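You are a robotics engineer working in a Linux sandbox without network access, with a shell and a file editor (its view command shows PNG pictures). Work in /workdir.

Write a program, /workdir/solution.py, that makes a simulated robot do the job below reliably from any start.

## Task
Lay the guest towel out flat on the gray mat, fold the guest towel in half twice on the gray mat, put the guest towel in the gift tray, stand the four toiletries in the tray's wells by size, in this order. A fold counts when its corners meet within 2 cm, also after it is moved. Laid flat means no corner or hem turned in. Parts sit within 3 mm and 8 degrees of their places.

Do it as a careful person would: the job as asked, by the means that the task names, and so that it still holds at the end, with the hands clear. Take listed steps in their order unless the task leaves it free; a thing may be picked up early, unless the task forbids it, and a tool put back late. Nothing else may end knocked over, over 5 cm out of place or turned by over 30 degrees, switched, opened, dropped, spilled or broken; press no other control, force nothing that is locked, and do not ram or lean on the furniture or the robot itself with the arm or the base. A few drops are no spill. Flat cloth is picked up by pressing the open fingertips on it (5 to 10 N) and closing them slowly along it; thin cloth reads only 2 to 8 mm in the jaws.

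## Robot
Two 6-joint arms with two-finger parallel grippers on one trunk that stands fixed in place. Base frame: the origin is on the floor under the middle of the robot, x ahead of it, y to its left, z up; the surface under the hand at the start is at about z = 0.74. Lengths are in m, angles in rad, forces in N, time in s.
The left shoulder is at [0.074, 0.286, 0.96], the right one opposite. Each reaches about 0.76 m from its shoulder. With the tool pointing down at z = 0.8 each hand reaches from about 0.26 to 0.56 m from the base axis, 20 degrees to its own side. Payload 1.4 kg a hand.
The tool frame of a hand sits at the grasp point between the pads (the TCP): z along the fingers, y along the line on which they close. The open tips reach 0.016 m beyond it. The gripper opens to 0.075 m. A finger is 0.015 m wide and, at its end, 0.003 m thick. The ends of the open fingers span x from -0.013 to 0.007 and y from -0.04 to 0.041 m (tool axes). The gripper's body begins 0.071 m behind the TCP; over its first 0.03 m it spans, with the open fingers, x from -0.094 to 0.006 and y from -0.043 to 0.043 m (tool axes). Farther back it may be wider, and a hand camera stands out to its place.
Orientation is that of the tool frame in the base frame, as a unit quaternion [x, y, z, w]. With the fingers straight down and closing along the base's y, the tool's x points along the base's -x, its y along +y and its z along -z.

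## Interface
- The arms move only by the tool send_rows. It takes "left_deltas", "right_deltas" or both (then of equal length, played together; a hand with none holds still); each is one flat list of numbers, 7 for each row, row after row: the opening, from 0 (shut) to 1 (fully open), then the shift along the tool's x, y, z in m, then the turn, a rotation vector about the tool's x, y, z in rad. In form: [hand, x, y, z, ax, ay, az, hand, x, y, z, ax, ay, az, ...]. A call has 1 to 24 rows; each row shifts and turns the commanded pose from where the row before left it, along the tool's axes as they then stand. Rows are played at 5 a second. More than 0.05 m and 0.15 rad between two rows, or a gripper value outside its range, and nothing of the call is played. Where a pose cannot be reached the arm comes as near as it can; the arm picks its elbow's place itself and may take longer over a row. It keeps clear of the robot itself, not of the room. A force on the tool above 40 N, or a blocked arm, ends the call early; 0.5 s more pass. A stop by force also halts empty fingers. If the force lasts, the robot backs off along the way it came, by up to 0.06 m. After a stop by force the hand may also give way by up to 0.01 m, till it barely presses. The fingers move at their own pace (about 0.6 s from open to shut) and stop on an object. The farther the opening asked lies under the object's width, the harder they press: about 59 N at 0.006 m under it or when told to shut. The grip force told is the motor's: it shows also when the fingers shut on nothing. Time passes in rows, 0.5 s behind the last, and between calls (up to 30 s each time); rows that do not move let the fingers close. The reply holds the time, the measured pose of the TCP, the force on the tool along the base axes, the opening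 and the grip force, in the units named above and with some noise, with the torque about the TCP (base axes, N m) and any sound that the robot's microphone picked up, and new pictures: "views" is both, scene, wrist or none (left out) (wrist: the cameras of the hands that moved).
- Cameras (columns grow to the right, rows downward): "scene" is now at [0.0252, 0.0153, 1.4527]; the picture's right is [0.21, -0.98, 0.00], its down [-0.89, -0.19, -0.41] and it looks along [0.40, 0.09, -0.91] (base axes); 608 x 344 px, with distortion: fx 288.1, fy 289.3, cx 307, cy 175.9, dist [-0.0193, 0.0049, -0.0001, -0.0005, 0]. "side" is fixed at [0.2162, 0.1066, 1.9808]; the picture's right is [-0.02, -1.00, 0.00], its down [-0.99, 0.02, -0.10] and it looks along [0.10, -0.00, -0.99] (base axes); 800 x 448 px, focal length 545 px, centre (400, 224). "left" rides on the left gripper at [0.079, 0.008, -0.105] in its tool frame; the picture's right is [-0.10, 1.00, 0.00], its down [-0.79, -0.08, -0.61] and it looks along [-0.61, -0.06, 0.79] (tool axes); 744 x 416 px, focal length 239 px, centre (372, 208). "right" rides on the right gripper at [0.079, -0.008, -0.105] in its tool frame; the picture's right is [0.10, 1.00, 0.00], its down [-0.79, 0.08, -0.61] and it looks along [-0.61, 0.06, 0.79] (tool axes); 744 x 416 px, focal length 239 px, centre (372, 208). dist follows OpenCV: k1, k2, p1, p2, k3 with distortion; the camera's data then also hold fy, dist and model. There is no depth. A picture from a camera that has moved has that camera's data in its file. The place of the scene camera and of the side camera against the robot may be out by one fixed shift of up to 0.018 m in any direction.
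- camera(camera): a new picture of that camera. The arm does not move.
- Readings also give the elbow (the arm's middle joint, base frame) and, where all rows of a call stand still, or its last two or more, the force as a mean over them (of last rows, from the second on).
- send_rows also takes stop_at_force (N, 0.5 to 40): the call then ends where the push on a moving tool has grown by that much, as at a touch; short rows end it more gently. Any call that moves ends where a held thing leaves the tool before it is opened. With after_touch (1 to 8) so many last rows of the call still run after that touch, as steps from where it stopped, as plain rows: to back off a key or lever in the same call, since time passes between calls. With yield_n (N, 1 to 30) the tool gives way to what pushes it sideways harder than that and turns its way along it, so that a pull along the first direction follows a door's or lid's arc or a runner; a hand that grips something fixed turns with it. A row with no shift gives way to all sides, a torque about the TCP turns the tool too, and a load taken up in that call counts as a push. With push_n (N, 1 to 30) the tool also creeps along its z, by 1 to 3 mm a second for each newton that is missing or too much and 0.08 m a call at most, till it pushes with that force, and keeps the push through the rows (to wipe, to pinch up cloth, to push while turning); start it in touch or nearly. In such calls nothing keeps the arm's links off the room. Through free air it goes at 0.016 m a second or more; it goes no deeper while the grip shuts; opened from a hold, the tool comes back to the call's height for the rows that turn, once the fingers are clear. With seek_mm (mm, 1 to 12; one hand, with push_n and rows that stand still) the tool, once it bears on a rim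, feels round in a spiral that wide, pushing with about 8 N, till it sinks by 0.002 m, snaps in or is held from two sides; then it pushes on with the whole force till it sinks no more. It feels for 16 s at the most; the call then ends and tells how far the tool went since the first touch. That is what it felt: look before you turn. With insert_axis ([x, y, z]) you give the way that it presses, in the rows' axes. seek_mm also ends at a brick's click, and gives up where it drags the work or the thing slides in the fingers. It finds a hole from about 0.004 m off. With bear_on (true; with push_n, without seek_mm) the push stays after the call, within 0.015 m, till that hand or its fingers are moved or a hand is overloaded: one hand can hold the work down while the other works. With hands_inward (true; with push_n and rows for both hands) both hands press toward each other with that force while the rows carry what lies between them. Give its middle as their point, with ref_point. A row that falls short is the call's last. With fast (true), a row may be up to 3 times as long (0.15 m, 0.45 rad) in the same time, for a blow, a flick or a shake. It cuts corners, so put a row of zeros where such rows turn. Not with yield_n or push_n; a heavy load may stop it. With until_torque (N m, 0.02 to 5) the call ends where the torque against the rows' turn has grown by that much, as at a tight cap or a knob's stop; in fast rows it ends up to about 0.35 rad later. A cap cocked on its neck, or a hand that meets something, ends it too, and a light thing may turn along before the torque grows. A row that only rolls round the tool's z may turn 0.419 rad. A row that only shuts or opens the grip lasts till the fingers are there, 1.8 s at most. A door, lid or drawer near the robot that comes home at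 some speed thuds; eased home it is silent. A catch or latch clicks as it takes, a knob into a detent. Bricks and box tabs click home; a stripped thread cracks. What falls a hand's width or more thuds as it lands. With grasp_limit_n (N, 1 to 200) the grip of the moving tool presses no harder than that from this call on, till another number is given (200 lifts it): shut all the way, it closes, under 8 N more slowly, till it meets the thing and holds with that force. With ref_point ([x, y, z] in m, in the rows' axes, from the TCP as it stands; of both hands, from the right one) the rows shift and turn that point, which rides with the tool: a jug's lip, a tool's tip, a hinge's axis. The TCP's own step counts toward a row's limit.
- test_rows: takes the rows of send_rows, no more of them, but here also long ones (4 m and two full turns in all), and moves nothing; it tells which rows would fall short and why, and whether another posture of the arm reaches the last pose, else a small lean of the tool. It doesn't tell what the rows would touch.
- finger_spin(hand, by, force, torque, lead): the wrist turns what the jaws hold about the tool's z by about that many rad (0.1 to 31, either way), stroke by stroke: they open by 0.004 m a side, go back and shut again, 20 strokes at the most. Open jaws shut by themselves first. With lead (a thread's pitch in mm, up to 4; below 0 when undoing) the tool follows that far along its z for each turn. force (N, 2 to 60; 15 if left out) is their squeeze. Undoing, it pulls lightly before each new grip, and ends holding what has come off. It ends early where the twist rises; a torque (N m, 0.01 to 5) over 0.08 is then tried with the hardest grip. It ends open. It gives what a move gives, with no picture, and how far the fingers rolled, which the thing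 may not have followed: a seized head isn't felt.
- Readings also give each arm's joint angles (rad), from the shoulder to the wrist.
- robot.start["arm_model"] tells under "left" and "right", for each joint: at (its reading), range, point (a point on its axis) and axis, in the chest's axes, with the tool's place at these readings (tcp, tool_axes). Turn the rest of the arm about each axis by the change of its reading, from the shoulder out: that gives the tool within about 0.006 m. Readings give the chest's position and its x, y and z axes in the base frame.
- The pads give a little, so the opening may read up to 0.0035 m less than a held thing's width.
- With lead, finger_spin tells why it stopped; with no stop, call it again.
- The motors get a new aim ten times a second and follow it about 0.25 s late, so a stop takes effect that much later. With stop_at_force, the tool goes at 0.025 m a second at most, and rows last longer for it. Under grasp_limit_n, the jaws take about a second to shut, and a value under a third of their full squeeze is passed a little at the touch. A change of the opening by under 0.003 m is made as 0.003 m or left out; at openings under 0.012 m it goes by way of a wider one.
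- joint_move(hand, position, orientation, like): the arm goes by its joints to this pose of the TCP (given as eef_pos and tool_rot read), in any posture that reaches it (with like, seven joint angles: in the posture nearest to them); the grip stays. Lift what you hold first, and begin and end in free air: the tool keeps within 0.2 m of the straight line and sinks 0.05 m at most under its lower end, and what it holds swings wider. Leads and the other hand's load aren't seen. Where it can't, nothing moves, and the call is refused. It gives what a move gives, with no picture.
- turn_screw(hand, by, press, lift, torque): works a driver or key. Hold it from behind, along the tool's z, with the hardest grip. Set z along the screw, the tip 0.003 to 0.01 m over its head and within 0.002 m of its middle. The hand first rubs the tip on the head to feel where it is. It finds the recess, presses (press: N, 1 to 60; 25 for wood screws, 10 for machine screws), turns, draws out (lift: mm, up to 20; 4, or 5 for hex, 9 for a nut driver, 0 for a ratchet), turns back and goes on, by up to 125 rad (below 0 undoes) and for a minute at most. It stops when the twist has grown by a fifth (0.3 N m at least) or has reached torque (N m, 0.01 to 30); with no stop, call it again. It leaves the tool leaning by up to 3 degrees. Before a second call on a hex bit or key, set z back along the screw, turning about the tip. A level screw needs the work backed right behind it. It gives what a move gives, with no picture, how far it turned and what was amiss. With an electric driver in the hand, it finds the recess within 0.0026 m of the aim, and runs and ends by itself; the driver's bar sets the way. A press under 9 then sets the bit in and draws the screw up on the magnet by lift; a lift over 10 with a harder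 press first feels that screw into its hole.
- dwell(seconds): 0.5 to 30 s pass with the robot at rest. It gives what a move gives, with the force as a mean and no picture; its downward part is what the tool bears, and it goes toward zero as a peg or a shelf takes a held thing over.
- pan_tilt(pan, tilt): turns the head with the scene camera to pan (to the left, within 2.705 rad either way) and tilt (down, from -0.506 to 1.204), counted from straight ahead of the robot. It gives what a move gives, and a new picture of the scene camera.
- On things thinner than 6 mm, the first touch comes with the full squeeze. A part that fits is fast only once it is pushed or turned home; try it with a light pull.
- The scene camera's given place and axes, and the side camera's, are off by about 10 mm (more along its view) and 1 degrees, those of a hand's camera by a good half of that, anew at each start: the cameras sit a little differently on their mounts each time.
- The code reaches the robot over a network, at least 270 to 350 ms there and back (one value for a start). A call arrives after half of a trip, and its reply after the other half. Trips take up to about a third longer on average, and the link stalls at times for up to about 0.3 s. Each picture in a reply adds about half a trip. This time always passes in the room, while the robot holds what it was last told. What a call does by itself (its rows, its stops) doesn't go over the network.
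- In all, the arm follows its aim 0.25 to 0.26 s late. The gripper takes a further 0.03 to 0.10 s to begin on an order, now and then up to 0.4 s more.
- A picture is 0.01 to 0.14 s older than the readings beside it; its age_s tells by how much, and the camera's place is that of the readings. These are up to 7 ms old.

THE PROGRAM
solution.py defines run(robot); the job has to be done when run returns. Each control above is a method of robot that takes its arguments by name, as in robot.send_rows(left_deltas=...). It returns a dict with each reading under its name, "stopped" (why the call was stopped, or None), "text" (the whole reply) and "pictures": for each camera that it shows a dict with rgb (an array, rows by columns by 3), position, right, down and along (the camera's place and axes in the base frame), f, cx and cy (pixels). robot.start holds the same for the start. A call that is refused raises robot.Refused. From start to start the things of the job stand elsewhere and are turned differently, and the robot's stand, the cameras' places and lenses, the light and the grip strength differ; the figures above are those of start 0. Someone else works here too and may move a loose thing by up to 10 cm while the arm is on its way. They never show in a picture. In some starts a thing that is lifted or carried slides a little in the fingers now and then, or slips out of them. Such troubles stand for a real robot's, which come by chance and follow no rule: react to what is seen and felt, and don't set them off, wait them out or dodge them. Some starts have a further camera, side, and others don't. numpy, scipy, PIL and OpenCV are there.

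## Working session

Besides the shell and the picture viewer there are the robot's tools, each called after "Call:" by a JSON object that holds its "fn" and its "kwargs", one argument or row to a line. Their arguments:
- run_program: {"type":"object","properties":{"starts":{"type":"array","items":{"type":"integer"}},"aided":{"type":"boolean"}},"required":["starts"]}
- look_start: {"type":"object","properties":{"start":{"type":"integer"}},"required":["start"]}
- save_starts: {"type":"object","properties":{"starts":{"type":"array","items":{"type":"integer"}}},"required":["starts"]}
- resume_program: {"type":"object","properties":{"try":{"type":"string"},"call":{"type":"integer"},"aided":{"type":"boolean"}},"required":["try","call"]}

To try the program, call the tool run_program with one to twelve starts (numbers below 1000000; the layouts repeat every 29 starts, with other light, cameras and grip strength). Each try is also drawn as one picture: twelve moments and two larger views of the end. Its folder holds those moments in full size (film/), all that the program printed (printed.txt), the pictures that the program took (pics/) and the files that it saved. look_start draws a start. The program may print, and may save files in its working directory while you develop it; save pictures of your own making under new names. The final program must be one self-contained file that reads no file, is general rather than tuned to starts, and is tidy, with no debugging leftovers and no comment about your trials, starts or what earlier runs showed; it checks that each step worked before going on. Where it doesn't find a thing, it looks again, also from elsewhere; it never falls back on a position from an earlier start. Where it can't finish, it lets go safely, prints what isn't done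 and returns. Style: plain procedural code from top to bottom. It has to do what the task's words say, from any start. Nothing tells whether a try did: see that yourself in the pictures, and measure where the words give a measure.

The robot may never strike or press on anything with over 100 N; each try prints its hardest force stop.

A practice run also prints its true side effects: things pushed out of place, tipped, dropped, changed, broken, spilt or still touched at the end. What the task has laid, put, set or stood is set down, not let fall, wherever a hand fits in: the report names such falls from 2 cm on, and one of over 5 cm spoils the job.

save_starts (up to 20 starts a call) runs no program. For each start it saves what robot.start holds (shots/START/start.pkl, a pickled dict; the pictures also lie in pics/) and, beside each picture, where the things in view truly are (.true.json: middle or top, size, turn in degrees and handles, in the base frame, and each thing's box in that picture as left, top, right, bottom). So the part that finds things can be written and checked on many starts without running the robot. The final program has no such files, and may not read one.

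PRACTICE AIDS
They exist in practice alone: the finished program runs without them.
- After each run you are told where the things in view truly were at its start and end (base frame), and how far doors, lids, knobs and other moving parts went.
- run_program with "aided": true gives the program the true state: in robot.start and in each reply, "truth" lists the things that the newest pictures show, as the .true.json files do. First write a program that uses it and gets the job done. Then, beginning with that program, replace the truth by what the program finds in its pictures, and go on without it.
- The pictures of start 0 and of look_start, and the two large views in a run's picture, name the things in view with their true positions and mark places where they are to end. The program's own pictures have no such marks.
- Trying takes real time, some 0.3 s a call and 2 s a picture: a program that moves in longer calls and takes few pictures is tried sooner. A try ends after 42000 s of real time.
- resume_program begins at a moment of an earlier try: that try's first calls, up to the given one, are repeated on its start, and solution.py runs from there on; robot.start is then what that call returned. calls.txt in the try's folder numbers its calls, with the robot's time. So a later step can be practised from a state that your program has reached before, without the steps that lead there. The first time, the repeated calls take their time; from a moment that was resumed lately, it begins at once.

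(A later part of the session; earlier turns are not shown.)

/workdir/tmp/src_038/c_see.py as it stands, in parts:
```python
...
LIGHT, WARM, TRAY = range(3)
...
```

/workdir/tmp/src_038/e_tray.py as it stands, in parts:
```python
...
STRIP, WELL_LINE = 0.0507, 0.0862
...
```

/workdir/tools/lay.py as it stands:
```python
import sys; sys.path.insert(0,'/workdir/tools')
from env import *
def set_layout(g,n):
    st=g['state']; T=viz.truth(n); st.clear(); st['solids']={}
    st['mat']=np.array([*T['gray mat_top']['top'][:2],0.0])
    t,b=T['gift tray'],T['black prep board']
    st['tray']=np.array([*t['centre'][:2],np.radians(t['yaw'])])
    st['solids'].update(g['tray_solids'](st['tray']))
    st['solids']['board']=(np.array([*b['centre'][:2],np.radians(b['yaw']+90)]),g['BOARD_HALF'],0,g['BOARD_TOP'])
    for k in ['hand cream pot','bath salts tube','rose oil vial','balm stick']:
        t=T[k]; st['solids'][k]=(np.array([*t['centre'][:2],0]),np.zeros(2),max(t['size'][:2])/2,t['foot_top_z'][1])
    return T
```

```bash
cd /workdir; python - <<'EOF'
from tools.sub import sub
sub('tools/chain.py',"m=re.match(r'\\[\\d+\\] STRIP (\\S+) (\\S+)',l)\n        if m: cur['strip'].append((float(m[1]),float(m[2])))","m=re.match(r'\\[\\d+\\] STRIP (\\S+) (\\S+)',l)\n        if m: cur['strip'].append((float(m[1]),float(m[2].replace('None','nan'))))")
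sub('tools/chain.py',"m=re.match(r'\\[\\d+\\] (FOLD|TRAY) (\\S+)',l)\n        if m and last in cur['st']: cur['st'][last]['meas']=float(m[2])*100","m=re.match(r'\\[\\d+\\] (FOLD|TRAY|CHANCE) ([\\d.inf]+)',l)\n        if m and last in cur['st']: cur['st'][last]['meas']=float(m[2])*100")
EOF
python tools/chain.py 038 | cut -c1-110
```

```text
4905 170 R -0.5 -1.1 L -1.2 -0.3 m 128/1.1 125/1.1 l-1 10.5
      fold2  al -0.3 +0.7 -0.5 ac -1.1 -1.1 -0.6 z2.0 span 1.3 m99.2
      slide  al -0.2 +1.0 -0.2 ac -1.3 -1.6 -1.0 z2.0 span 1.9 
4905 582 R -0.7 -0.0 L -1.1 +0.7 m 127/0.4 127/1.4  
      fold2  al -0.4 +0.1 -1.2 ac -0.2 -0.6 -1.2 z3.2 span 1.7 
4905 1006 R -0.3 -1.2 L -0.7 +0.4 m 122/0.9 128/0.8  
      fold2  al -0.1 +0.5 -0.3 ac -0.9 -1.7 -1.9 z2.7 span 1.9 
4905 1612 R -0.5 -0.5 L -1.4 +0.3 m 126/0.4 128/1.1 l-1 19.0
      fold2  al -0.3 +0.1 -0.4 ac -0.5 -0.4 -0.2 z2.3 span 0.6 m99.1
      slide  al -0.3 +0.1 -0.5 ac -0.5 -0.4 -0.3 z2.1 span 0.6 
      tray   al +0.1 +0.4 -0.0 ac -0.2 -0.1 +0.6 z2.9 span 0.8 m94.0
4940 170 R -0.7 +1.5 L -1.4 +0.4 m 128/1.8 130/1.7 l-1 19.8
      fold2  al -0.6 -0.4 -1.2 ac +1.4 +1.0 +0.4 z2.1 span 1.5 m89.8
      slide  al -0.6 -0.3 -1.3 ac +1.4 +0.9 +0.3 z1.9 span 1.6 
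      tray   al +0.3 +0.2 -0.1 ac +1.5 +1.0 +1.1 z2.4 span 1.5 m72.8
4940 881 R -0.4 -0.3 L -1.4 +0.9 m 130/0.1 125/1.6 l-1 16.299999999999997
      fold2  al -0.0 +0.2 -0.9 ac -0.3 -0.1 -1.0 z3.1 span 1.4 m89.2
      slide  al -0.2 +0.1 -0.9 ac -0.4 -0.3 -1.0 z2.8 span 1.4 
      tray   al +0.6 +1.6 +1.4 ac -0.1 +0.2 -0.2 z3.8 span 1.6 m83.4
4940 1324 R -0.4 +0.9 L -1.3 -0.1 m 128/0.2 120/1.0  
      fold2  al -0.3 -0.3 -2.1 ac +0.9 +2.2 +3.7 z1.4 span 4.3 
4940 1648 R -0.3 -0.2 L -0.8 +0.0 m 121/0.3 127/0.6 l-1 20.2
      fold2  al -0.3 +0.1 -1.1 ac -0.2 -0.7 -1.2 z2.7 span 1.6 m88.4
      slide  al -0.2 +0.1 -1.0 ac -0.3 -0.9 -1.5 z2.5 span 1.8 
      tray   al +1.0 +1.6 +1.3 ac -0.4 -0.9 -1.3 z4.2 span 1.8 
4975 229 R -0.5 +0.3 L -0.6 +0.6 m 125/0.5 121/0.6  
      fold2  al -0.4 +0.4 -1.5 ac +0.2 -1.2 -1.8 z2.7 span 2.4 
4975 756 R -0.2 +0.0 L -0.8 +1.1 m 126/0.3 125/1.4 l-1 20.1
      fold2  al -0.1 +0.1 -1.2 ac +0.0 -0.6 -0.9 z3.1 span 1.5 m90.7
      slide  al -0.1 +0.2 -0.8 ac -0.1 -0.6 -1.6 z3.0 span 1.8 
      tray   al +3.5 +3.8 +3.7 ac -0.5 -0.8 -1.7 z3.7 span 4.1 
4975 1408 R -0.3 +0.2 L -0.6 +0.2 m 123/0.4 125/0.8 l-1 18.4
      fold2  al -0.2 +0.3 -0.9 ac +0.3 -0.7 -0.4 z2.2 span 1.2 m96.3
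      slide  al +0.0 +0.6 -0.9 ac +0.1 -1.0 -0.7 z2.0 span 1.5 
      tray   al +2.3 +3.1 +2.7 ac +0.3 -1.0 -0.5 z3.5 span 3.3 m83.0
4975 1800 R -0.2 -0.0 L -0.7 +0.6 m 121/0.3 126/1.1  
5006 173 R -0.4 -0.4 L -1.0 -0.6 m 128/0.2 127/1.0 l-1 19.400000000000002
      fold2  al -0.3 +0.1 -0.7 ac -0.3 -1.2 -0.8 z2.4 span 1.2 m95.3
      slide  al -0.3 +0.4 -0.4 ac -0.5 -1.6 -1.2 z1.8 span 1.6 
      tray   al +0.4 +1.0 +1.5 ac +0.1 -0.9 -0.4 z2.9 span 1.5 m83.9
5006 1046 R -2.0 +0.4 L -1.2 -0.0 m 124/1.7 128/1.3  
      fold2  al -1.5 +0.2 -1.7 ac +0.1 -2.0 -1.9 z3.6 span 2.7 
5006 1489 R -0.9 -0.8 L -1.3 -0.0 m 127/1.6 128/1.1  
      fold2  al -0.6 -0.2 -1.2 ac -0.4 -1.3 -1.7 z2.9 span 2.1 
5042 158 R -1.7 +0.5 L -1.2 -0.3 m 127/1.5 125/1.1  
      fold2  al -1.3 -0.1 -1.1 ac +0.4 -0.9 -0.8 z1.9 span 1.7 
5042 629 R -0.2 +0.6 L -1.2 -0.2 m 124/0.5 125/1.2 l1 17.3
      fold2  al -0.2 +0.6 -0.7 ac +0.5 -0.4 +0.1 z2.5 span 1.4 m96.8
      tray   al +1.0 +1.5 +1.3 ac +0.6 +0.2 +1.0 z1.3 span 1.7 
5042 1532 R +0.1 -1.2 L -1.2 +0.2 m 132/1.2 125/1.3 l1 15.7
      fold2  al +0.1 -0.0 -1.0 ac -1.2 -0.4 -0.3 z3.1 span 1.4 m99.2
      tray   al +0.8 +1.6 +1.1 ac -0.6 +0.1 +0.7 z3.5 span 1.6 m85.4
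5074 120 R -1.2 +1.5 L -1.3 -0.0 m 129/2.0  
5074 452 R -0.4 -0.4 L -0.6 -0.1 m 123/0.4 130/0.3 l-1 18.9
      fold2  al -0.2 +0.1 -1.5 ac -0.1 +0.2 -0.2 z2.6 span 1.7 m93.5
      slide  al -0.2 +0.2 -1.3 ac +0.0 -0.0 -0.2 z2.5 span 1.5 
      tray   al +1.8 +2.6 +1.0 ac -0.8 +0.0 +0.2 z4.7 span 2.6 
5074 965 R -1.0 -0.1 L -1.3 -0.1 m 128/0.9 127/3.0  
5074 1251 R -0.8 -1.9 L -1.7 +0.1 m 126/1.7 127/1.6  
      fold2  al -0.6 -1.1 -1.7 ac -1.9 -0.8 -1.3 z2.1 span 2.1 
5089 175 R -0.5 +0.7 L -1.5 +0.1 m 127/0.9 122/1.0 l1 17.3
      fold2  al -0.3 -0.1 -1.0 ac +0.4 +0.1 +0.6 z3.1 span 1.2 m98.9
      tray   al +0.2 +0.8 +0.5 ac +0.6 +0.2 +1.2 z3.1 span 1.3 m74.3
5089 782 R +0.2 -0.9 L -1.1 -0.2 m 128/0.9 125/0.9  
      fold2  al +0.2 +0.8 -0.3 ac -0.9 -1.8 -2.0 z1.8 span 2.0 
5089 1144 R -0.4 -1.9 L -1.8 +0.4 m 129/1.7 128/1.7  
      fold2  al -0.1 -1.5 -1.2 ac -1.9 +0.1 -0.1 z0.9 span 2.4 m81.2
5089 1505 R -0.4 -1.2 L -1.3 +0.1 m 128/1.2 130/1.2 l1 15.7
      fold2  al -0.2 -1.2 -1.3 ac -1.2 -0.6 -0.5 z1.7 span 1.4 m99.1
      tray   al +0.1 -0.8 -1.1 ac -1.2 -0.3 +0.4 z1.6 span 2.0 m93.9
5128 252 R -0.6 +0.1 L -0.9 +0.6 m 130/0.3 122/1.1  
      fold2  al -0.5 +0.2 -1.9 ac +0.1 -1.0 -0.9 z2.1 span 2.1 
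5128 1534 R +0.6 -0.8 L -1.5 +1.0 m 126/0.9 126/2.1  
5170 232 R -0.3 -0.4 L -1.3 +0.8 m 128/0.4 127/1.8  
      fold2  al -0.2 -0.4 -1.4 ac -0.5 -0.8 -1.4 z2.3 span 2.0 
5170 728 R -0.8 -0.6 L -0.6 -1.0 m 124/0.8 129/0.9  
      fold2  al -0.8 +0.7 -0.7 ac -0.5 -2.3 -1.3 z1.7 span 2.4 
5170 1333 R -0.6 +0.4 L -1.1 +1.1 m 132/0.8 129/1.6  
      fold2  al -0.5 -0.2 -1.4 ac +0.3 -0.8 -1.4 z3.0 span 2.0 
5170 1762 R -0.6 +0.9 L -1.0 -0.0 m 127/1.3 127/1.1 l1 12.9
      fold2  al -0.5 +0.7 -0.9 ac +0.8 -0.1 +0.4 z1.9 span 1.6 m85.8
5210 158 R -0.6 +0.2 L -1.3 +0.2 m 124/0.5 132/1.4 l1 16.2
      fold2  al -0.4 +0.5 -0.4 ac +0.0 -1.2 -1.4 z2.3 span 1.5 m74.4
      tray   al +1.1 +1.3 +1.1 ac +0.1 -1.0 -0.9 z1.8 span 1.6 m70.0
5210 800 R -1.0 +0.2 L -1.2 +0.9 m 127/0.8 126/1.7  
      fold2  al -0.9 +0.3 -1.3 ac +0.2 -1.3 -1.9 z3.1 span 2.3 
5210 1062 R -0.5 -0.5 L -1.2 +0.8 m 122/0.4 129/1.5 l1 15.8
      fold2  al -0.3 -0.2 -0.5 ac -0.5 -0.2 -1.0 z2.0 span 1.1 m97.8
      tray   al +0.8 +1.0 +0.8 ac -0.5 +0.2 -0.1 z1.8 span 1.0 m96.1
5232 292 R -0.8 -0.1 L +1.4 -1.1 m 126/0.6 122/1.8 l1 19.099999999999998
      fold2  al -0.7 -0.9 -0.5 ac +0.2 -0.9 -0.2 z2.0 span 1.3 m97.0
      tray   al +0.8 +0.9 +1.0 ac -0.5 -1.6 -0.9 z2.7 span 1.8 m89.4
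```

```bash
cd /workdir; grep -v '^  #' runs/038_start5210/log.txt | sed -n '/STATE done/,$p' | cut -c1-230 | head -70
```

```text
[1233] STATE done
[1237] stock [ 0.4922 -0.0431  4.7326] [('pot', 'off [-0.6 -1.2 -1. ] tilt 0/0'), ('tube', 'off [-9.1 -3.   0. ] tilt 0/0'), ('balm', 'off [ 1.3 -2.  -0.5] tilt 0/0'), ('vial', 'off [ 2.8 -4.1  0. ] tilt 0/0')]
[1237] plan pot (np.float64(1.766897695532317), 'right', np.float64(0.4), array([ 0.5756, -0.128 ,  0.7565]))
[1241] close pot 1.18 2 0.8 off [-3.7 -2.6  2. ] tilt 0/0
[1245] close pot 0.97 2 0.58 off [-5.4 -2.2  1.6] tilt 1/0
[1253] gripped 0.0496 36.7 [-0.0013  0.001  -0.0005]
[1253] held pot [ 0.0123 -0.0008  0.0361] [-0.4013  0.0004 -0.9159] 0.42 off [-6.2 -2.2  2.2] tilt 1/0
[1253] bring 0.8718174004125041 15
[1260] AGAIN pot
[1295] stock [ 0.4921 -0.0429  4.7332] [('tube', 'off [-5.9 -2.1  0. ] tilt 0/0'), ('balm', 'off [ 1.3 -2.  -0.5] tilt 0/0'), ('vial', 'off [ 2.8 -4.1  0. ] tilt 0/0')]
[1295] plan tube (np.float64(0.7021396157019548), 'right', np.float64(0.1), array([ 0.4557, -0.1302,  0.7565]))
[1299] close tube 0.98 2 0.8 off [-5.  -3.6  0.6] tilt 1/0
[1302] close tube 0.94 2 0.83 off [-5.2 -3.9  0.8] tilt 1/0
[1313] gripped 0.0355 36.0 [-0.0005  0.0001 -0.0022]
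[1313] held tube [ 0.0031 -0.0002  0.0442] [-0.0903 -0.0041 -0.9959] 0.81 off [-6.4 -2.8  0.3] tilt 1/0
[1313] bring 0.8780994878272484 13
[1319] held tube [0.0026 0.0005 0.0447] [-0.0936 -0.0066 -0.9956] 0.81 off [-5.6 -2.1 -3. ] tilt 1/1
[1319] tray [-0.003  -0.0007 -0.0022 -0.0019  0.0016 -0.0091] [[188.     179.6034]]
[1319] well [0.0034 0.0002 0.0376] 0.01 TRUE [ 1.6 -1.1] z 0.813 tilt 1
[1322] held tube [0.0034 0.0002 0.0444] [-0.0945 -0.0068 -0.9955] 0.78 off [-6.  -5.1 -2.1] tilt 0/1
[1322] tray [-0.0006 -0.0021 -0.0034 -0.0014  0.0031 -0.0041] [[169.    161.056]]
[1322] well [-0.0021  0.0032  0.0007] 0.01 TRUE [-3.4  2.9] z 0.776 tilt 1
[1324] held tube [0.0033 0.0001 0.0441] [-0.0953 -0.0085 -0.9954] 0.79 off [-6.9 -4.5 -2.8] tilt 0/1
[1324] tray [-0.0003  0.0002  0.0007 -0.0014  0.0027 -0.0036] [[175.     153.7981]]
[1324] well [0.0013 0.0015 0.0009] 0.0 TRUE [0.6 0.9] z 0.776 tilt 1
[1327] held tube [0.0034 0.0002 0.0439] [-0.0951 -0.0087 -0.9954] 0.82 off [-5.9 -4.6 -2.3] tilt 0/1
[1327] tray [ 0.0003 -0.0002 -0.0003 -0.0015  0.0027 -0.002 ] [[168.     158.6542]]
[1327] well [-0.0024 -0.0015 -0.0006] 0.01 TRUE [-3.4 -2.1] z 0.774 tilt 1
[1330] held tube [0.0036 0.0003 0.0441] [-0.0952 -0.0096 -0.9954] 0.79 off [-6.8 -4.4 -2. ] tilt 0/1
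[1330] tray [-0.0003  0.0002  0.0003 -0.0015  0.0026 -0.0027] [[176.     157.7474]]
[1330] well [0.0013 0.0006 0.0009] 0.0 TRUE [ 0.6 -0.1] z 0.776 tilt 1
[1334] sunk [ 0.0006  0.0011 -0.0026] [-5.8, -2.6, 8.4] TRUE [ 0.6 -0.1] z 0.755 tilt 1
[1337] tray [ 0.002   0.0011  0.0033 -0.0013  0.0028 -0.0105] [[210.     194.4441]]
[1337] in well tube [0.0014 0.0004 0.0002] 0.6202963393183146 TRUE [ 0.6 -0.1] z 0.755 tilt 0
[1337] DONE tube
[1337] plan vial (np.float64(0.7704830270674052), 'right', np.float64(0.2), array([ 0.5116, -0.1306,  0.7565]))
[1340] close vial 1.25 2 0.69 off [-6.  -3.1  4.5] tilt 0/0
[1344] close vial 1.23 2 0.65 off [-7.  -3.1  4.3] tilt 0/0
[1353] gripped 0.0281 36.8 [-0.0014  0.0002 -0.0011]
[1353] held vial [ 0.0053 -0.0005  0.0447] [-0.1885  0.013  -0.982 ] 0.58 off [-7.2 -2.3  4.1] tilt 1/1
[1353] bring 0.8966669380418972 11
[1358] held vial [ 0.005  -0.0008  0.0454] [-0.1932  0.0164 -0.981 ] 0.61 off [-5.1 -4.6 -4.9] tilt 1/2
[1358] tray [-0.0004 -0.0005 -0.0053 -0.0032  0.0028 -0.0109] [[192.     172.8099]]
[1358] well [ 0.0024 -0.0006  0.0373] 0.02 TRUE [-0.4 -0.2] z 0.813 tilt 2
[1361] held vial [ 0.0053 -0.0006  0.0455] [-0.2029  0.0137 -0.9791] 0.51 off [-6.1 -4.4 -5. ] tilt 1/0
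[1361] tray [-0.0018 -0.0008 -0.0007 -0.0038 -0.0026 -0.0043] [[190.     142.9428]]
[1361] well [0.0002 0.0001 0.0001] 0.01 TRUE [-1.4 -0.2] z 0.776 tilt 0
[1364] sunk [-0.0002  0.0001 -0.0035] [0.5, 0.2, 9.7] TRUE [-0.4 -0.2] z 0.755 tilt 0
[1368] tray [ 0.0004  0.001   0.0021 -0.0035 -0.0017 -0.0077] [[238.     206.0605]]
[1368] in well vial [-0.0002 -0.0008  0.0009] 0.5048221761429388 TRUE [-0.4 -0.2] z 0.755 tilt 0
[1368] DONE vial
[1368] plan balm (np.float64(0.35818843746071904), 'right', np.float64(0.1), array([ 0.3977, -0.1324,  0.7565]))
[1372] close balm 1.23 2 1.11 off [-4.5 -1.8  0.8] tilt 0/0
[1375] close balm 1.15 2 1.12 off [-5.8 -0.7  0.1] tilt 0/0
[1384] gripped 0.0203 37.5 [ 0.0006 -0.0006 -0.0012]
[1384] held balm [ 0.0048 -0.0008  0.0481] [-0.1028 -0.0035 -0.9947] 0.85 off [-5.4 -2.2  1.5] tilt 1/1
[1384] bring 0.8602222526954535 12
[1389] held balm [0.0061 0.0006 0.0472] [-0.1075 -0.0039 -0.9942] 0.81 off [-5.  -3.1 -1.2] tilt 0/1
[1389] tray [-0.0002 -0.     -0.0013 -0.0022 -0.0012  0.0043] [[230.     215.4028]]
[1389] well [-0.0014  0.001   0.0332] 0.01 TRUE [-2.5  0.8] z 0.806 tilt 1
[1392] held balm [0.006  0.0004 0.0474] [-0.111  -0.0054 -0.9938] 0.81 off [-6.1 -4.5 -1.1] tilt 0/2
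[1392] tray [-0.0008 -0.001   0.0016 -0.0024  0.0005  0.0109] [[189.     175.9509]]
[1392] well [0.0002 0.0031 0.001 ] 0.01 TRUE [0.5 2.8] z 0.775 tilt 2
[1394] held balm [0.0062 0.0004 0.0472] [-0.114  -0.0083 -0.9934] 0.77 off [-6.3 -4.3  0. ] tilt 1/1
[1394] tray [ 0.      0.0005  0.0021 -0.0021 -0.0007  0.0117] [[179.     169.7213]]
[1394] well [-0.0024 -0.0012 -0.0023] 0.01 TRUE [-1.5 -1.2] z 0.771 tilt 1
[1397] held balm [0.0062 0.0006 0.0474] [-0.1128 -0.0086 -0.9936] 0.81 off [-5.7 -4.  -0.8] tilt 0/2
[1397] tray [ 0.0002 -0.0005 -0.0019 -0.0023 -0.0001  0.0095] [[186.     175.9435]]
[1397] well [0.     0.0015 0.0002] 0.0 TRUE [-0.5  0.8] z 0.774 tilt 2
[1401] sunk [-0.0012  0.0013 -0.0007] [-6.0, -2.5, 10.1] TRUE [-0.5  0.8] z 0.755 tilt 2
```

```bash
cd /workdir; awk '/\[1237\] plan pot/,/\[1295\] stock/' runs/038_start5210/log.txt | cut -c1-260 | head -50; echo; grep -v '^  #' runs/038_start5232/log.txt | sed -n '/STATE done/,$p' | grep -vE "\] (tray|well|held|close) " | cut -c1-200 | head -70
```

```text
[1237] plan pot (np.float64(1.766897695532317), 'right', np.float64(0.4), array([ 0.5756, -0.128 ,  0.7565]))
  #480 t=1240.8 real=3986 send_rows {'right_deltas': 13, 'fast': True, 'views': 'wrist'} r [0.3208, -0.0161, 0.855] F[-0.6, -1.3, 2.9] w0.075 g0.1   ['526_right.png']
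[1241] close pot 1.18 2 0.8 off [-3.7 -2.6  2. ] tilt 0/0
  #481 t=1245.3 real=3991 send_rows {'right_deltas': 13, 'fast': True, 'views': 'wrist'} r [0.3269, -0.0223, 0.8267] F[-0.4, 0.6, 3.5] w0.075 g0.0   ['527_right.png']
[1245] close pot 0.97 2 0.58 off [-5.4 -2.2  1.6] tilt 1/0
  #482 t=1248.8 real=3994 send_rows {'right_deltas': 8} r [0.3246, -0.0188, 0.8271] F[-2.3, -2.2, 2.3] w0.075 g0.1   []
  #483 t=1251.4 real=3996 send_rows {'right_deltas': 8} r [0.3255, -0.0183, 0.7922] F[0.5, 0.2, 3.6] w0.069 g0.1   []
  #484 t=1253.4 real=3999 send_rows {'grasp_limit_n': 40.0, 'right_deltas': 3, 'views': 'wrist'} r [0.3246, -0.0188, 0.7915] F[1.6, 0.0, 4.4] w0.0496 g36.7   ['530_right.png']
[1253] gripped 0.0496 36.7 [-0.0013  0.001  -0.0005]
[1253] held pot [ 0.0123 -0.0008  0.0361] [-0.4013  0.0004 -0.9159] 0.42 off [-6.2 -2.2  2.2] tilt 1/0
[1253] bring 0.8718174004125041 15
  #485 t=1256.8 real=4004 send_rows {'right_deltas': 23, 'views': 'wrist'} r [0.3871, -0.0236, 0.8814] F[2.2, 0.8, 2.0] w0.0085 g0.0 stopped in row 7 (right hand): the held thing left the tool; the commanded pose is now the ['NOTE heard: thud, thud'] ['531_rig
  #486 t=1260.5 real=4007 send_rows {'grasp_limit_n': 200, 'right_deltas': 11, 'views': 'wrist'} r [0.3875, -0.0244, 0.9395] F[0.0, 0.8, -2.1] w0.0748 g0.0   ['532_right.png']
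[1260] AGAIN pot
  #487 t=1263.7 real=4011 send_rows {'right_deltas': 11, 'fast': True} r [0.2635, -0.48, 0.975] F[4.7, -4.9, 2.4] w0.0748 g0.1   []
  #488 t=None real=4012 camera {'camera': 'scene'}   ['534_scene.png']
  #489 t=1266.1 real=4014 pan_tilt {'pan': -0.3, 'tilt': 1.1}   ['535_scene.png']
  #490 t=1268.0 real=4017 pan_tilt {'pan': 0.3, 'tilt': 1.1}   ['536_scene.png']
  #491 t=1269.7 real=4019 pan_tilt {'pan': 0.8, 'tilt': 1.1}   ['537_scene.png']
  #492 t=1271.6 real=4022 pan_tilt {'pan': 0.3, 'tilt': 1.1}   ['538_scene.png']
  #493 t=1274.3 real=4025 send_rows {'right_deltas': 9, 'fast': True, 'views': 'wrist'} r [0.3577, -0.279, 0.9844] F[1.1, 0.3, 0.1] w0.0748 g0.1   ['539_right.png']
  #494 t=1276.7 real=4028 send_rows {'right_deltas': 7, 'fast': True} r [0.2634, -0.4795, 0.9772] F[-3.6, 3.2, -1.9] w0.0748 g0.1   []
  #495 t=1280.2 real=4032 send_rows {'right_deltas': 13, 'fast': True, 'views': 'wrist'} r [0.3271, -0.049, 0.9866] F[-6.2, -4.0, -2.4] w0.0748 g0.0   ['541_right.png']
  #496 t=1283.3 real=4036 send_rows {'right_deltas': 11, 'fast': True} r [0.2637, -0.4782, 0.9765] F[0.2, 0.7, -0.5] w0.0748 g0.2   []
  #497 t=1286.8 real=4040 send_rows {'left_deltas': 13, 'fast': True, 'views': 'wrist'} l [0.3202, 0.1061, 0.9842] F[-4.2, 2.5, -2.7] w0.0748 g0.1   ['543_left.png']
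  #498 t=1290.0 real=4043 send_rows {'left_deltas': 11, 'fast': True} l [0.0917, 0.573, 0.9732] F[-0.2, -5.5, -2.7] w0.0748 g0.0   []
  #499 t=1292.6 real=4046 send_rows {'left_deltas': 9, 'fast': True, 'views': 'wrist'} l [0.36, 0.4615, 0.9816] F[-3.5, -1.8, -3.1] w0.0748 g0.0   ['545_left.png']
  #500 t=1295.1 real=4048 send_rows {'left_deltas': 7, 'fast': True} l [0.0922, 0.5771, 0.9763] F[0.8, -2.4, 1.5] w0.0748 g0.1   []
[1295] stock [ 0.4921 -0.0429  4.7332] [('tube', 'off [-5.9 -2.1  0. ] tilt 0/0'), ('balm', 'off [ 1.3 -2.  -0.5] tilt 0/0'), ('vial', 'off [ 2.8 -4.1  0. ] tilt 0/0')]

[464] STATE done
[468] stock [0.403  0.0075 4.838 ] [('pot', 'off [ 5.2  3.  -1. ] tilt 0/0'), ('tube', 'off [0.7 5.5 0. ] tilt 0/0'), ('balm', 'off [ 8.3  0.6 -9.2] tilt 0/0'), ('vial', 'off [4.4 3.4 0. ] tilt 0/0')]
[468] plan pot (np.float64(1.392833401662119), 'right', np.float64(-0.2), array([ 0.4947, -0.0673,  0.7565]))
[484] gripped 0.0512 37.1 [ 0.0004 -0.0018 -0.001 ]
[484] slid 0.08436269395601957 0.30872475782983555
[494] AGAIN pot
[498] stock [0.403  0.0076 4.838 ] [('pot', 'off [ -5.5 -33.3  -3.5] tilt 97/89'), ('tube', 'off [0.7 4.5 0. ] tilt 0/0'), ('balm', 'off [ 8.3  0.6 -9.2] tilt 0/0'), ('vial', 'off [4.4 2.4 0. ] tilt 0
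[498] plan pot (np.float64(6.777182087070023), 'left', -0.8, array([0.3   , 0.17  , 0.7413]))
[505] plan pot (np.float64(13.072943054344801), 'right', 0.9, array([ 0.24, -0.05,  0.75]))
[514] plan pot (np.float64(13.941140377628537), 'right', 0.9, array([ 0.24, -0.03,  0.75]))
[521] plan pot (np.float64(1.67200910952725), 'right', np.float64(-0.30000000000000004), array([ 0.4947, -0.0673,  0.7565]))
[560] gripped 0.0 0.2 [-0.0021 -0.0034  0.0595]
[564] AGAIN pot
[568] stock [0.4036 0.0074 4.8441] [('pot', 'off [ -3.3 -31.1  -0.7] tilt 90/89'), ('tube', 'off [0.7 4.5 0. ] tilt 0/0'), ('balm', 'off [-0.9  4.2  1.1] tilt 90/90'), ('vial', 'off [4.4 2.4 0. ] tilt
[568] plan pot (np.float64(3.600219467519491), 'right', 1.0, array([ 0.44, -0.17,  0.75]))
[574] plan pot (np.float64(6.933686229857116), 'left', -0.8, array([0.3   , 0.17  , 0.7413]))
[584] plan pot (np.float64(13.055970669293162), 'right', 0.9, array([ 0.24, -0.05,  0.75]))
[594] AGAIN pot
[598] stock [0.4036 0.0074 4.8436] [('pot', 'off [ -1.  -30.   -2.4] tilt 117/89'), ('tube', 'off [0.7 4.5 0. ] tilt 0/0'), ('balm', 'off [-0.9  4.2  1.1] tilt 90/90'), ('vial', 'off [4.4 2.4 0. ] til
[598] plan pot (np.float64(13.055970669293162), 'right', 0.9, array([ 0.24, -0.05,  0.75]))
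[603] AGAIN pot
[607] stock [0.4036 0.0074 4.844 ] [('pot', 'off [ -1.  -30.   -2.4] tilt 117/89'), ('tube', 'off [-1.8  3.8  0. ] tilt 0/0'), ('balm', 'off [-0.9  4.2  1.1] tilt 90/90'), ('vial', 'off [4.4 2.4 0. ] 
[607] plan pot (np.float64(13.055970669293162), 'right', 0.9, array([ 0.24, -0.05,  0.75]))
[612] AGAIN pot
[617] stock [0.4036 0.0074 4.8438] [('pot', 'off [ -1.  -30.   -2.4] tilt 117/89'), ('tube', 'off [0.7 4.5 0. ] tilt 0/0'), ('balm', 'off [-0.9  4.2  1.1] tilt 90/90'), ('vial', 'off [4.4 2.4 0. ] til
[617] plan pot (np.float64(13.055970669293162), 'right', 0.9, array([ 0.24, -0.05,  0.75]))
[621] AGAIN pot
[626] stock [0.4036 0.0074 4.8438] [('pot', 'off [ -1.  -30.   -2.4] tilt 117/89'), ('tube', 'off [0.7 4.5 0. ] tilt 0/0'), ('balm', 'off [-0.9  4.2  1.1] tilt 90/90'), ('vial', 'off [4.4 2.4 0. ] til
[626] plan tube (np.float64(0.7330330776241962), 'right', np.float64(-0.1), array([ 0.3757, -0.082 ,  0.7565]))
[642] gripped 0.0358 35.8 [-0.0015  0.0009 -0.0014]
[642] bring 0.8790986698859456 12
[657] sunk [ 0.0002  0.0002 -0.    ] [-3.2, -0.5, 9.3] TRUE [0.7 0.7] z 0.755 tilt 1
[661] in well tube [0.0008 0.0003 0.0015] 0.783045495536339 TRUE [-0.3  0.7] z 0.755 tilt 0
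[661] DONE tube
[661] plan vial (np.float64(0.853588977487798), 'right', np.float64(0.0), array([ 0.4325, -0.074 ,  0.7565]))
[676] gripped 0.0278 38.6 [-0.0016 -0.0014 -0.0013]
[676] bring 0.8952121301881828 13
[691] sunk [ 0.0014  0.0005 -0.0033] [-4.1, -2.8, 7.6] TRUE [-0.7 -1.4] z 0.755 tilt 1
[696] in well vial [-0.0007  0.0003  0.002 ] 0.6199219771406048 TRUE [-1.7 -1.4] z 0.755 tilt 0
[696] DONE vial
[696] plan balm (np.float64(2.0436403202843225), 'right', 1.0, array([ 0.42, -0.17,  0.75]))
[699] pink [0.666  0.5153] [-0.9983 -0.0252  0.0528]
[699] plan balm (np.float64(12.812443065970946), 'right', 0.8, array([ 0.42, -0.17,  0.75]))
[706] pink [0.6892 0.5372] [-0.9996 -0.0281  0.0065]
[706] plan balm (np.float64(12.781680498862292), 'right', 0.8, array([ 0.42, -0.17,  0.75]))
[710] pink [0.6823 0.5321] [-0.9996 -0.0263  0.0055]
[710] plan balm (np.float64(12.781711339380143), 'right', 0.8, array([ 0.42, -0.17,  0.75]))
[714] pink [0.5283 0.6793] [-0.9995 -0.0301  0.0132]
[714] plan balm (np.float64(12.78243859420358), 'right', 0.8, array([ 0.42, -0.17,  0.75]))
[719] pink [0.697  0.5287] [-0.9997 -0.0227  0.0043]
[719] plan balm (np.float64(12.781299964519693), 'right', 0.8, array([ 0.42, -0.17,  0.75]))
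[723] pink [0.6933 0.5441] [-0.9998 -0.0217  0.0047]
[723] AGAIN balm
[740] stock [0.4035 0.0075 4.8432] [('pot', 'off [ -1.  -30.   -2.4] tilt 117/89'), ('balm', 'off [-4.1  4.   5.3] tilt 90/90'), ('vial', 'off [-1.2  5.4  1.5] tilt 0/0'), ('tube', 'off [-2.6  3.6  1.
[740] plan balm (np.float64(12.782325162985307), 'right', 0.8, array([ 0.42, -0.17,  0.75]))
[745] pink [0.5448 0.6801] [-0.9996 -0.0005 -0.027 ]
[745] plan balm (np.float64(12.774336453158005), 'right', 0.8, array([ 0.42, -0.17,  0.75]))
[749] AGAIN balm
[766] stock [0.4033 0.0075 4.8416] [('pot', 'off [ -1.  -30.   -2.4] tilt 117/89'), ('balm', 'off [-3.5  5.   5.2] tilt 92/90'), ('vial', 'off [-1.2  5.4  1.5] tilt 0/0'), ('tube', 'off [-2.6  3.6  1.
[766] plan balm (np.float64(12.774336453158005), 'right', 0.8, array([ 0.42, -0.17,  0.75]))
[776] AGAIN balm
[792] stock [0.4034 0.0076 4.8403] [('pot', 'off [ -1.  -30.   -2.4] tilt 117/89'), ('balm', 'off [-3.5  5.   5.2] tilt 92/90'), ('vial', 'off [-1.2  5.4  1.5] tilt 0/0'), ('tube', 'off [-2.6  3.6  1.
[792] plan balm (np.float64(12.774336453158005), 'right', 0.8, array([ 0.42, -0.17,  0.75]))
[803] AGAIN balm
[820] stock [0.4034 0.0076 4.8412] [('pot', 'off [ -1.  -30.   -2.4] tilt 117/89'), ('balm', 'off [-3.5  5.   5.2] tilt 92/90'), ('vial', 'off [-1.2  5.4  1.5] tilt 0/0'), ('tube', 'off [-2.6  3.6  1.
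[820] plan balm (np.float64(12.774336453158005), 'right', 0.8, array([ 0.42, -0.17,  0.75]))
[830] AGAIN balm
[848] stock [0.4035 0.0075 4.8417] [('pot', 'off [ -1.  -30.   -2.4] tilt 117/89'), ('balm', 'off [-3.5  5.   5.2] tilt 92/90'), ('vial', 'off [-1.2  5.4  1.5] tilt 0/0'), ('tube', 'off [-2.6  3.6  1.
[848] plan balm (np.float64(12.774336453158005), 'right', 0.8, array([ 0.42, -0.17,  0.75]))
[858] AGAIN balm
```

```bash
cd /workdir; sed -n 76,342p src/k_wells.py
```

```text
def grasp_pose(name, foot, axes, spin, lean):
    """The fingertips' middle and the hand's axes for a grasp across a toiletry's upper part."""
    R = axes @ grip_axes(np.stack(np.broadcast_arrays(spin, 0.0, lean), -1))
    return foot + axes[:, 2] * (TOILETRIES[name][4] - TOILETRIES[name][5] + 0.006) + R[..., 2] * 0.006, R


def best_spin(hand, name, foot, axes, lean, spare):
    """The turn about a toiletry's axis that leaves arm, hand and camera the most room, and a cost that is above 10 if none does."""
    tips, R = grasp_pose(name, foot, axes, SPINS, lean)
    places = tips - R[..., 2] * TIP
    points = hand_points(hand, min(2 * TOILETRIES[name][0] + spare, JAW))
    margin = np.minimum(*(reach_margin(hand, places + UP * z, R) for z in (-0.005, 0.06)))
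    room = clearance(places[:, None] + points @ R.transpose(0, 2, 1), [name]).min(1)
    low = foot + UP * 0.013 + unit(at(R[..., 0], 0.0)) * TOILETRIES[name][0]
    sight = low + np.linspace(0.1, 0.6, 8)[:, None, None] * (places + R @ [0.079, 0.0, -0.105] - low)
    cost = ramp(-margin, -0.4, 0) + 1.5 * ramp(-room, -0.012, 0) + 0.8 * ramp(-clearance(sight, [name]).min(0), -0.01, 0)
    cost += 0.1 * np.abs(joint_angles(hand, places, R)[0][:, 5]) + 10 * (margin < 0.08) + 10 * (room < -0.002)
    return SPINS[cost.argmin()], cost.min() + ramp(length(foot[:2] - arm_base(hand)), 0.4, 0.7)


def plan_move(name):
    """The hand and its lean that serve best to take a toiletry to its well, or to a bare place if it lies, and that place."""
    foot, axes = state["things"][name]
    lying = axes[2, 2] < 0.5
    plans = []
    for hand in HANDS:
        for lean in (-0.9, -0.8, 0.8, 0.9, 1.0, 1.1) if lying else np.arange(-8, 10) * 0.1:
            cost = best_spin(hand, name, foot, axes, lean, 0.018)[1] + abs(lean - 0.1) + 3 * (lying and lean < 0)
            plans += [(cost + best_spin(hand, name, goal, np.eye(3), lean, 0.012)[1] + 2 * length(goal - foot), hand, lean, goal)
                      for goal in (free_spots(name) if lying else [well(name)])]
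    plan = min(plans, key=lambda plan: plan[0])
    log("plan", name, plan)
    return plan[1:]


def free_spots(name):
    """Bare, level places near a toiletry, where it can be stood."""
    spots = plan_grid(0.02, (0.24, -0.25), (0.45, 0.45)).reshape(-1, 2)
    level = box_distance(in_frame(spots, state["mat"]), MAT) < -0.03
    for other, (pose, half, rounding, _) in state["solids"].items():
        beside = box_distance(in_frame(spots, pose), half) - rounding
        level &= np.abs(beside) > 0.03 if other == "board" else (beside > 0.045) | (other == name)
    nearest = np.argsort(length(spots[level] - state["things"][name][0][:2]))
    return [at(spot, ground(spot)) for spot in spots[level][nearest[:40:4]]]


def close_look(hand, name):
    """Find a toiletry anew in the hand's newest picture; returns whether it is there."""
    view = seen(hand)
    others = {"vial", "balm"} & set(state["things"]) - {name}
    found = find_thing(without_things(view, others), name, state["things"][name][0][:2], 0.13)
    guesses = [pose for pose in (found, state["things"][name]) if pose is not None and shows(view, name, *pose)]
    if not guesses:
        return False
    foot, axes, agrees = max((fit_thing(view, name, *pose, np.array([0.005] * 3 + [0.12 if pose[1][2, 2] < 0.5 else 0.01] * 2))
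                              for pose in guesses), key=lambda fit: fit[2])
    if agrees < 0.55:
        leaning = fit_thing(view, name, *guesses[0], np.array([0.007] * 3 + [0.22] * 2))
        foot, axes, agrees = leaning if leaning[2] > agrees + 0.2 else (foot, axes, agrees)
    if axes[2, 2] < 0.5 and name == "balm":
        ends = foot + np.array([np.linspace(0.004, 0.016, 9), np.linspace(0.049, 0.061, 9)])[..., None] * axes[:, 2]
        pinkness = np.median(sample(view["red"] - view["yellow"], project(view, ends)), 1)
        if pinkness[0] > pinkness[1]:
            foot, axes = foot + axes[:, 2] * TOILETRIES[name][4], axes * [-1, 1, -1]
        log("pink", pinkness, axes[:, 2])
    log("close", name, round(state["score"], 2), len(guesses), round(agrees, 2), off_truth(name, foot, axes))
    if agrees > 0.4:
        note_thing(name, foot, axes)
    return agrees > 0.4


def approach(name):
    """Bring an open hand over a toiletry by sight; returns the hand, where it is to go and the pose for the grasp, or None."""
    plan = None
    for _ in range(6):
        before, height = state["things"][name], 0.012 if plan else 0.045
        hand, lean, goal = plan = plan or plan_move(name)
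        tip, R = grasp_pose(name, *before, best_spin(hand, name, *before, lean, 0.018)[0], lean)
        park([other for other in HANDS if other != hand])
        there = travel({hand: (tip + UP * (TOILETRIES[name][5] + height), grip_angles(R))}, JAW, "wrist")
        if not there or not close_look(hand, name):
            return None
        foot, axes = state["things"][name]
        moved = length(foot - before[0]) + 0.03 * length(axes[:, 2] - before[1][:, 2])
        if moved > 0.03 or best_spin(hand, name, foot, axes, lean, 0.018)[1] > 10:
            plan = None
        elif height < 0.02 and moved < 0.014:
            return hand, goal, tip_step(*grasp_pose(name, foot, axes, heading(-(axes.T @ R)[:, 0]), lean))[:2]
    return None


def pick(hand, name, p, R):
    """Grasp a toiletry at a pose; returns its foot and axes in the tool frame, or None."""
    width, over = 2 * TOILETRIES[name][0], measured(hand)[0][2] - p[2]
    correct({hand: (p + UP * over, R)})
    if not move({hand: [step(jaw=min(width + 0.018, JAW)), step(state["aim"][hand][0] - UP * over, rows=5), step(rows=2)]}):
        return None
    settle({hand: (p, R)}, 0.003, 1)
    move({hand: [step(jaw=0.0), step(rows=2)]}, grasp_limit_n=GRIP_FORCE, views="wrist")
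    log("gripped", grip_width(hand), state["reply"][hand + "_finger_force"], measured(hand)[0] - p)
    (p, R), (foot, axes) = measured(hand), state["things"][name]
    pitch = np.arctan2(*(R.T @ axes)[::2, 2])
    return (R.T @ (foot - p) * [1, 0, 1], turn([0, pitch, 0]), 0.0) if abs(grip_width(hand) - width) < 0.007 else None


def in_hand(hand, name, held):
    """The held toiletry's foot and axes in the tool frame and their agreement with the hand's newest picture, or None."""
    view = seen(hand)
    p, R = view["tool"]
    fit = fit_thing(view, name, p + R @ held[0], R @ held[1], np.array([0.003, 0.001, 0.003, 0.01, 0.02]))
    if fit[2] < max(0.8 * held[2], 0.4):
        slid = max((fit_thing(view, name, p + R @ held[0] - UP * drop, R @ held[1], np.array([0.008, 0.001, 0.008, 0.02, 0.2]))
                    for drop in (0.0, 0.022)), key=lambda fit: fit[2])
        log("slid", fit[2], slid[2])
        fit = slid if slid[2] > fit[2] + 0.12 else fit
    foot, axes, agrees = fit
    log("held", name, R.T @ (foot - p), R.T @ axes[:, 2], round(agrees, 2), off_truth(name, foot, axes))
    state["things"][name] = foot, axes
    return (R.T @ (foot - p), R.T @ axes, agrees) if agrees > 0.35 and grip_width(hand) > TOILETRIES[name][0] else None


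def standing_pose(hand, held, foot):
    """The tool's pose, near its present one, that stands what it holds upright with its foot at a place."""
    R = measured(hand)[1]
    R = upright(R @ held[1][:, 2]).T @ R
    return foot - R @ held[0], R


def held_lean(held):
    return np.arctan2(-held[1][0, 2], -held[1][2, 2])


def bring(hand, name, held, goal):
    """Lift a held toiletry and carry it, with room under it to slide a little in the fingers, until it hangs over a place."""
    lean = held_lean(held)
    R = grip_axes([best_spin(hand, name, goal, np.eye(3), lean, 0.012)[0], 0.0, lean])
    tip = goal + UP * 0.055 + R @ (UP * TIP - held[0])
    ring = held[0] + at(ray(SPINS[::2]) * TOILETRIES[name][0], 0.0) @ held[1].T
    points = np.vstack([ring, ring - held[1][:, 2] * 0.036, hand_points(hand, 2 * TOILETRIES[name][0])])
    start, first, last = aimed_tip(hand) + UP * 0.03, aimed_angles(hand), unwound(hand, tip, grip_angles(R))
    count = 4 + int(max(length(tip - start) / 0.025, length(last - first) / 0.15))
    places, angles = sweep(hand, start, tip, count), np.linspace(first, last, count + 1)
    lifts = np.arange(16) * 0.008
    needed = []
    for place, wish in zip(places, angles):
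        p, R = air_step(hand, place, wish)[:2]
        around = p + points @ R.T + np.array([[0, 0, 0], [1, 1, 0], [1, -1, 0], [-1, 1, 0], [-1, -1, 0]])[:, None] * 0.004
        free = clearance(around + lifts[:, None, None, None] * UP, [name]).min((1, 2)) > 0.006
        needed.append(lifts[free.argmax() if free.any() else -1])
    places[:, 2] += ndimage.maximum_filter1d(needed, 5)
    log("bring", places[:, 2].max(), count)
    path = [tip_step(start, state["aim"][hand][1], rows=2)] + [air_step(hand, place, wish) for place, wish in zip(places, angles)]
    return move({hand: path + [air_step(hand, tip, last, rows=2), step(rows=3)]}, 0.04, "wrist")


def well_in_view(hand, name):
    """Where the hand's newest picture shows the bottom of a toiletry's well, or None."""
    view = without_load(seen(hand))

    def sight(x):
        return nudged(view, np.array([x[4], x[5], 0, 0, 0, -x[3]])), tray_edges(x[:3], view["p"])
    for guess in (lambda: state["tray"], lambda: find_tray(view)):
        pose = guess()
        if pose is not None:
            x, counts = fit_outlines([(sight, range(6))], np.append(pose, [0, 0, 0]), [0.015, 0.015, 0.05, 0.005, 0.012, 0.012], (16, 11, 8, 5, 3, 2))
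            log("tray", x - np.append(state["tray"], [0, 0, 0]), counts)
            if counts[0, 1] > max(0.6 * counts[0, 0], 30):
                note_tray(x[:3])
                fitted = sight(x)[0]
                return view["p"] + view["R"] @ fitted["R"].T @ (well(name) - fitted["p"])
    return None


def set_upright(hand, name, held, spot=None):
    """Carry the held toiletry to its well, or to a bare spot, line it up by sight and press it down; returns whether it is down."""
    misses, pushes = 0, 0
    if not bring(hand, name, held, well(name) if spot is None else spot):
        return False
    for _ in range(20):
        held = in_hand(hand, name, held)
        bottom = held and (well_in_view(hand, name) if spot is None else spot)
        if bottom is None or pushes == len(NUDGES):
            return False
        p, R = measured(hand)
        foot, tilt = p + R @ held[0], np.arccos(min((R @ held[1])[2, 2], 1))
        off = foot - bottom - at(from_frame(NUDGES[pushes], np.array([0, 0, heading(R[:, 0])])), STRIP_TOP - FLOOR + 0.006)
        slack = (0.001 if spot is None else 0.004) + 0.0004 * misses
        log("well", off, round(tilt, 2), truth_in_well(name))
        misses += 1
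        if length(off[:2]) > 0.025 or tilt > 0.25:
            bring(hand, name, held, bottom)
        elif length(off[:2]) > slack or abs(off[2]) > slack + 0.003 or tilt > 0.035 + 0.004 * misses:
            correct({hand: standing_pose(hand, held, foot - off)}, "wrist", 1.0 if misses < 4 else 0.6)
        else:
            move({hand: [step(rows=12)]}, push_n=6.0, insert_axis=(-state["aim"][hand][1][2]).tolist(), views=DEV_VIEWS)
            p, R = measured(hand)
            log("sunk", p + R @ held[0] - bottom, state["reply"][hand + "_ft_force"], truth_in_well(name))
            if spot is not None or (p + R @ held[0] - bottom)[2] < 0.005:
                return True
            p = state["aim"][hand][0]
            move({hand: [step(p + UP * 0.022, rows=2), step(p + UP * 0.012, rows=2), step(rows=3)]}, views="wrist")
            misses, pushes = 0, pushes + 1
    return False


def release(hand, name):
    """Open the hand a little, and draw it up."""
    p, jaw = state["aim"][hand][0], min(2 * TOILETRIES[name][0] + 0.014, JAW)
    path = [step(jaw=jaw, rows=3), step(rows=2), step(p + UP * 0.02, rows=2), step(p + UP * 0.06), step(jaw=JAW, rows=3)]
    move({hand: path}, grasp_limit_n=200, views="wrist")


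def in_well(hand, name):
    """Whether the hand's newest picture shows a toiletry upright and down in its well."""
    bottom = well_in_view(hand, name)
    if bottom is None:
        return False
    foot, _, agrees = fit_thing(seen(hand), name, bottom + UP * 0.003, np.eye(3), np.array([0.003, 0.003, 0.006, 0.01, 0.01]))
    log("in well", name, foot - bottom, agrees, truth_in_well(name))
    least = 0.3 if shows(seen(hand), name, foot, np.eye(3)) else 0.45
    if agrees < least or length(foot[:2] - bottom[:2]) > 0.006 or foot[2] - bottom[2] > 0.008:
        return False
    note_thing(name, well(name), np.eye(3))
    return True


def stand_in_well(name):
    """One go at taking a toiletry to its well, or at standing it up if it lies; returns whether it is in its well."""
    plan = approach(name)
    if plan is None:
        return False
    hand, goal, grasp = plan
    if length(state["things"][name][0][:2] - well(name)[:2]) < 0.02 and in_well(hand, name):
        return True
    spot = goal if state["things"][name][1][2, 2] < 0.5 else None
    held = pick(hand, name, *grasp)
    held = held and in_hand(hand, name, held)
    down = held and set_upright(hand, name, held, spot)
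    if not down and grip_width(hand) > TOILETRIES[name][0]:
        held = held and in_hand(hand, name, held)
        if held:
            spot = min(free_spots(name), key=lambda spot: best_spin(hand, name, spot, np.eye(3), held_lean(held), 0.012)[1])
        if not held or not set_upright(hand, name, held, spot):
            move({hand: [step(rows=24)]}, push_n=3.0, insert_axis=(-state["aim"][hand][1][2]).tolist())
    release(hand, name)
    if down and spot is None and in_well(hand, name):
        return True
    close_look(hand, name)
    return False


def stand_toiletries():
    """Stand each toiletry in its well, the widest first; returns the names of those that aren't there in the end."""
    goes, stood = dict.fromkeys(TOILETRIES, 0), set()
    while True:
        stood = take_stock(stood)
        to_do = [name for name in TOILETRIES if name in state["things"] and name not in stood and goes[name] < 6]
        if not to_do:
            return [name for name in TOILETRIES if name not in stood]
        for name in to_do:
            if dev_late(): return to_do
            goes[name] += 1
            if not stand_in_well(name):
                log("AGAIN", name)
                break
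            log("DONE", name)
```

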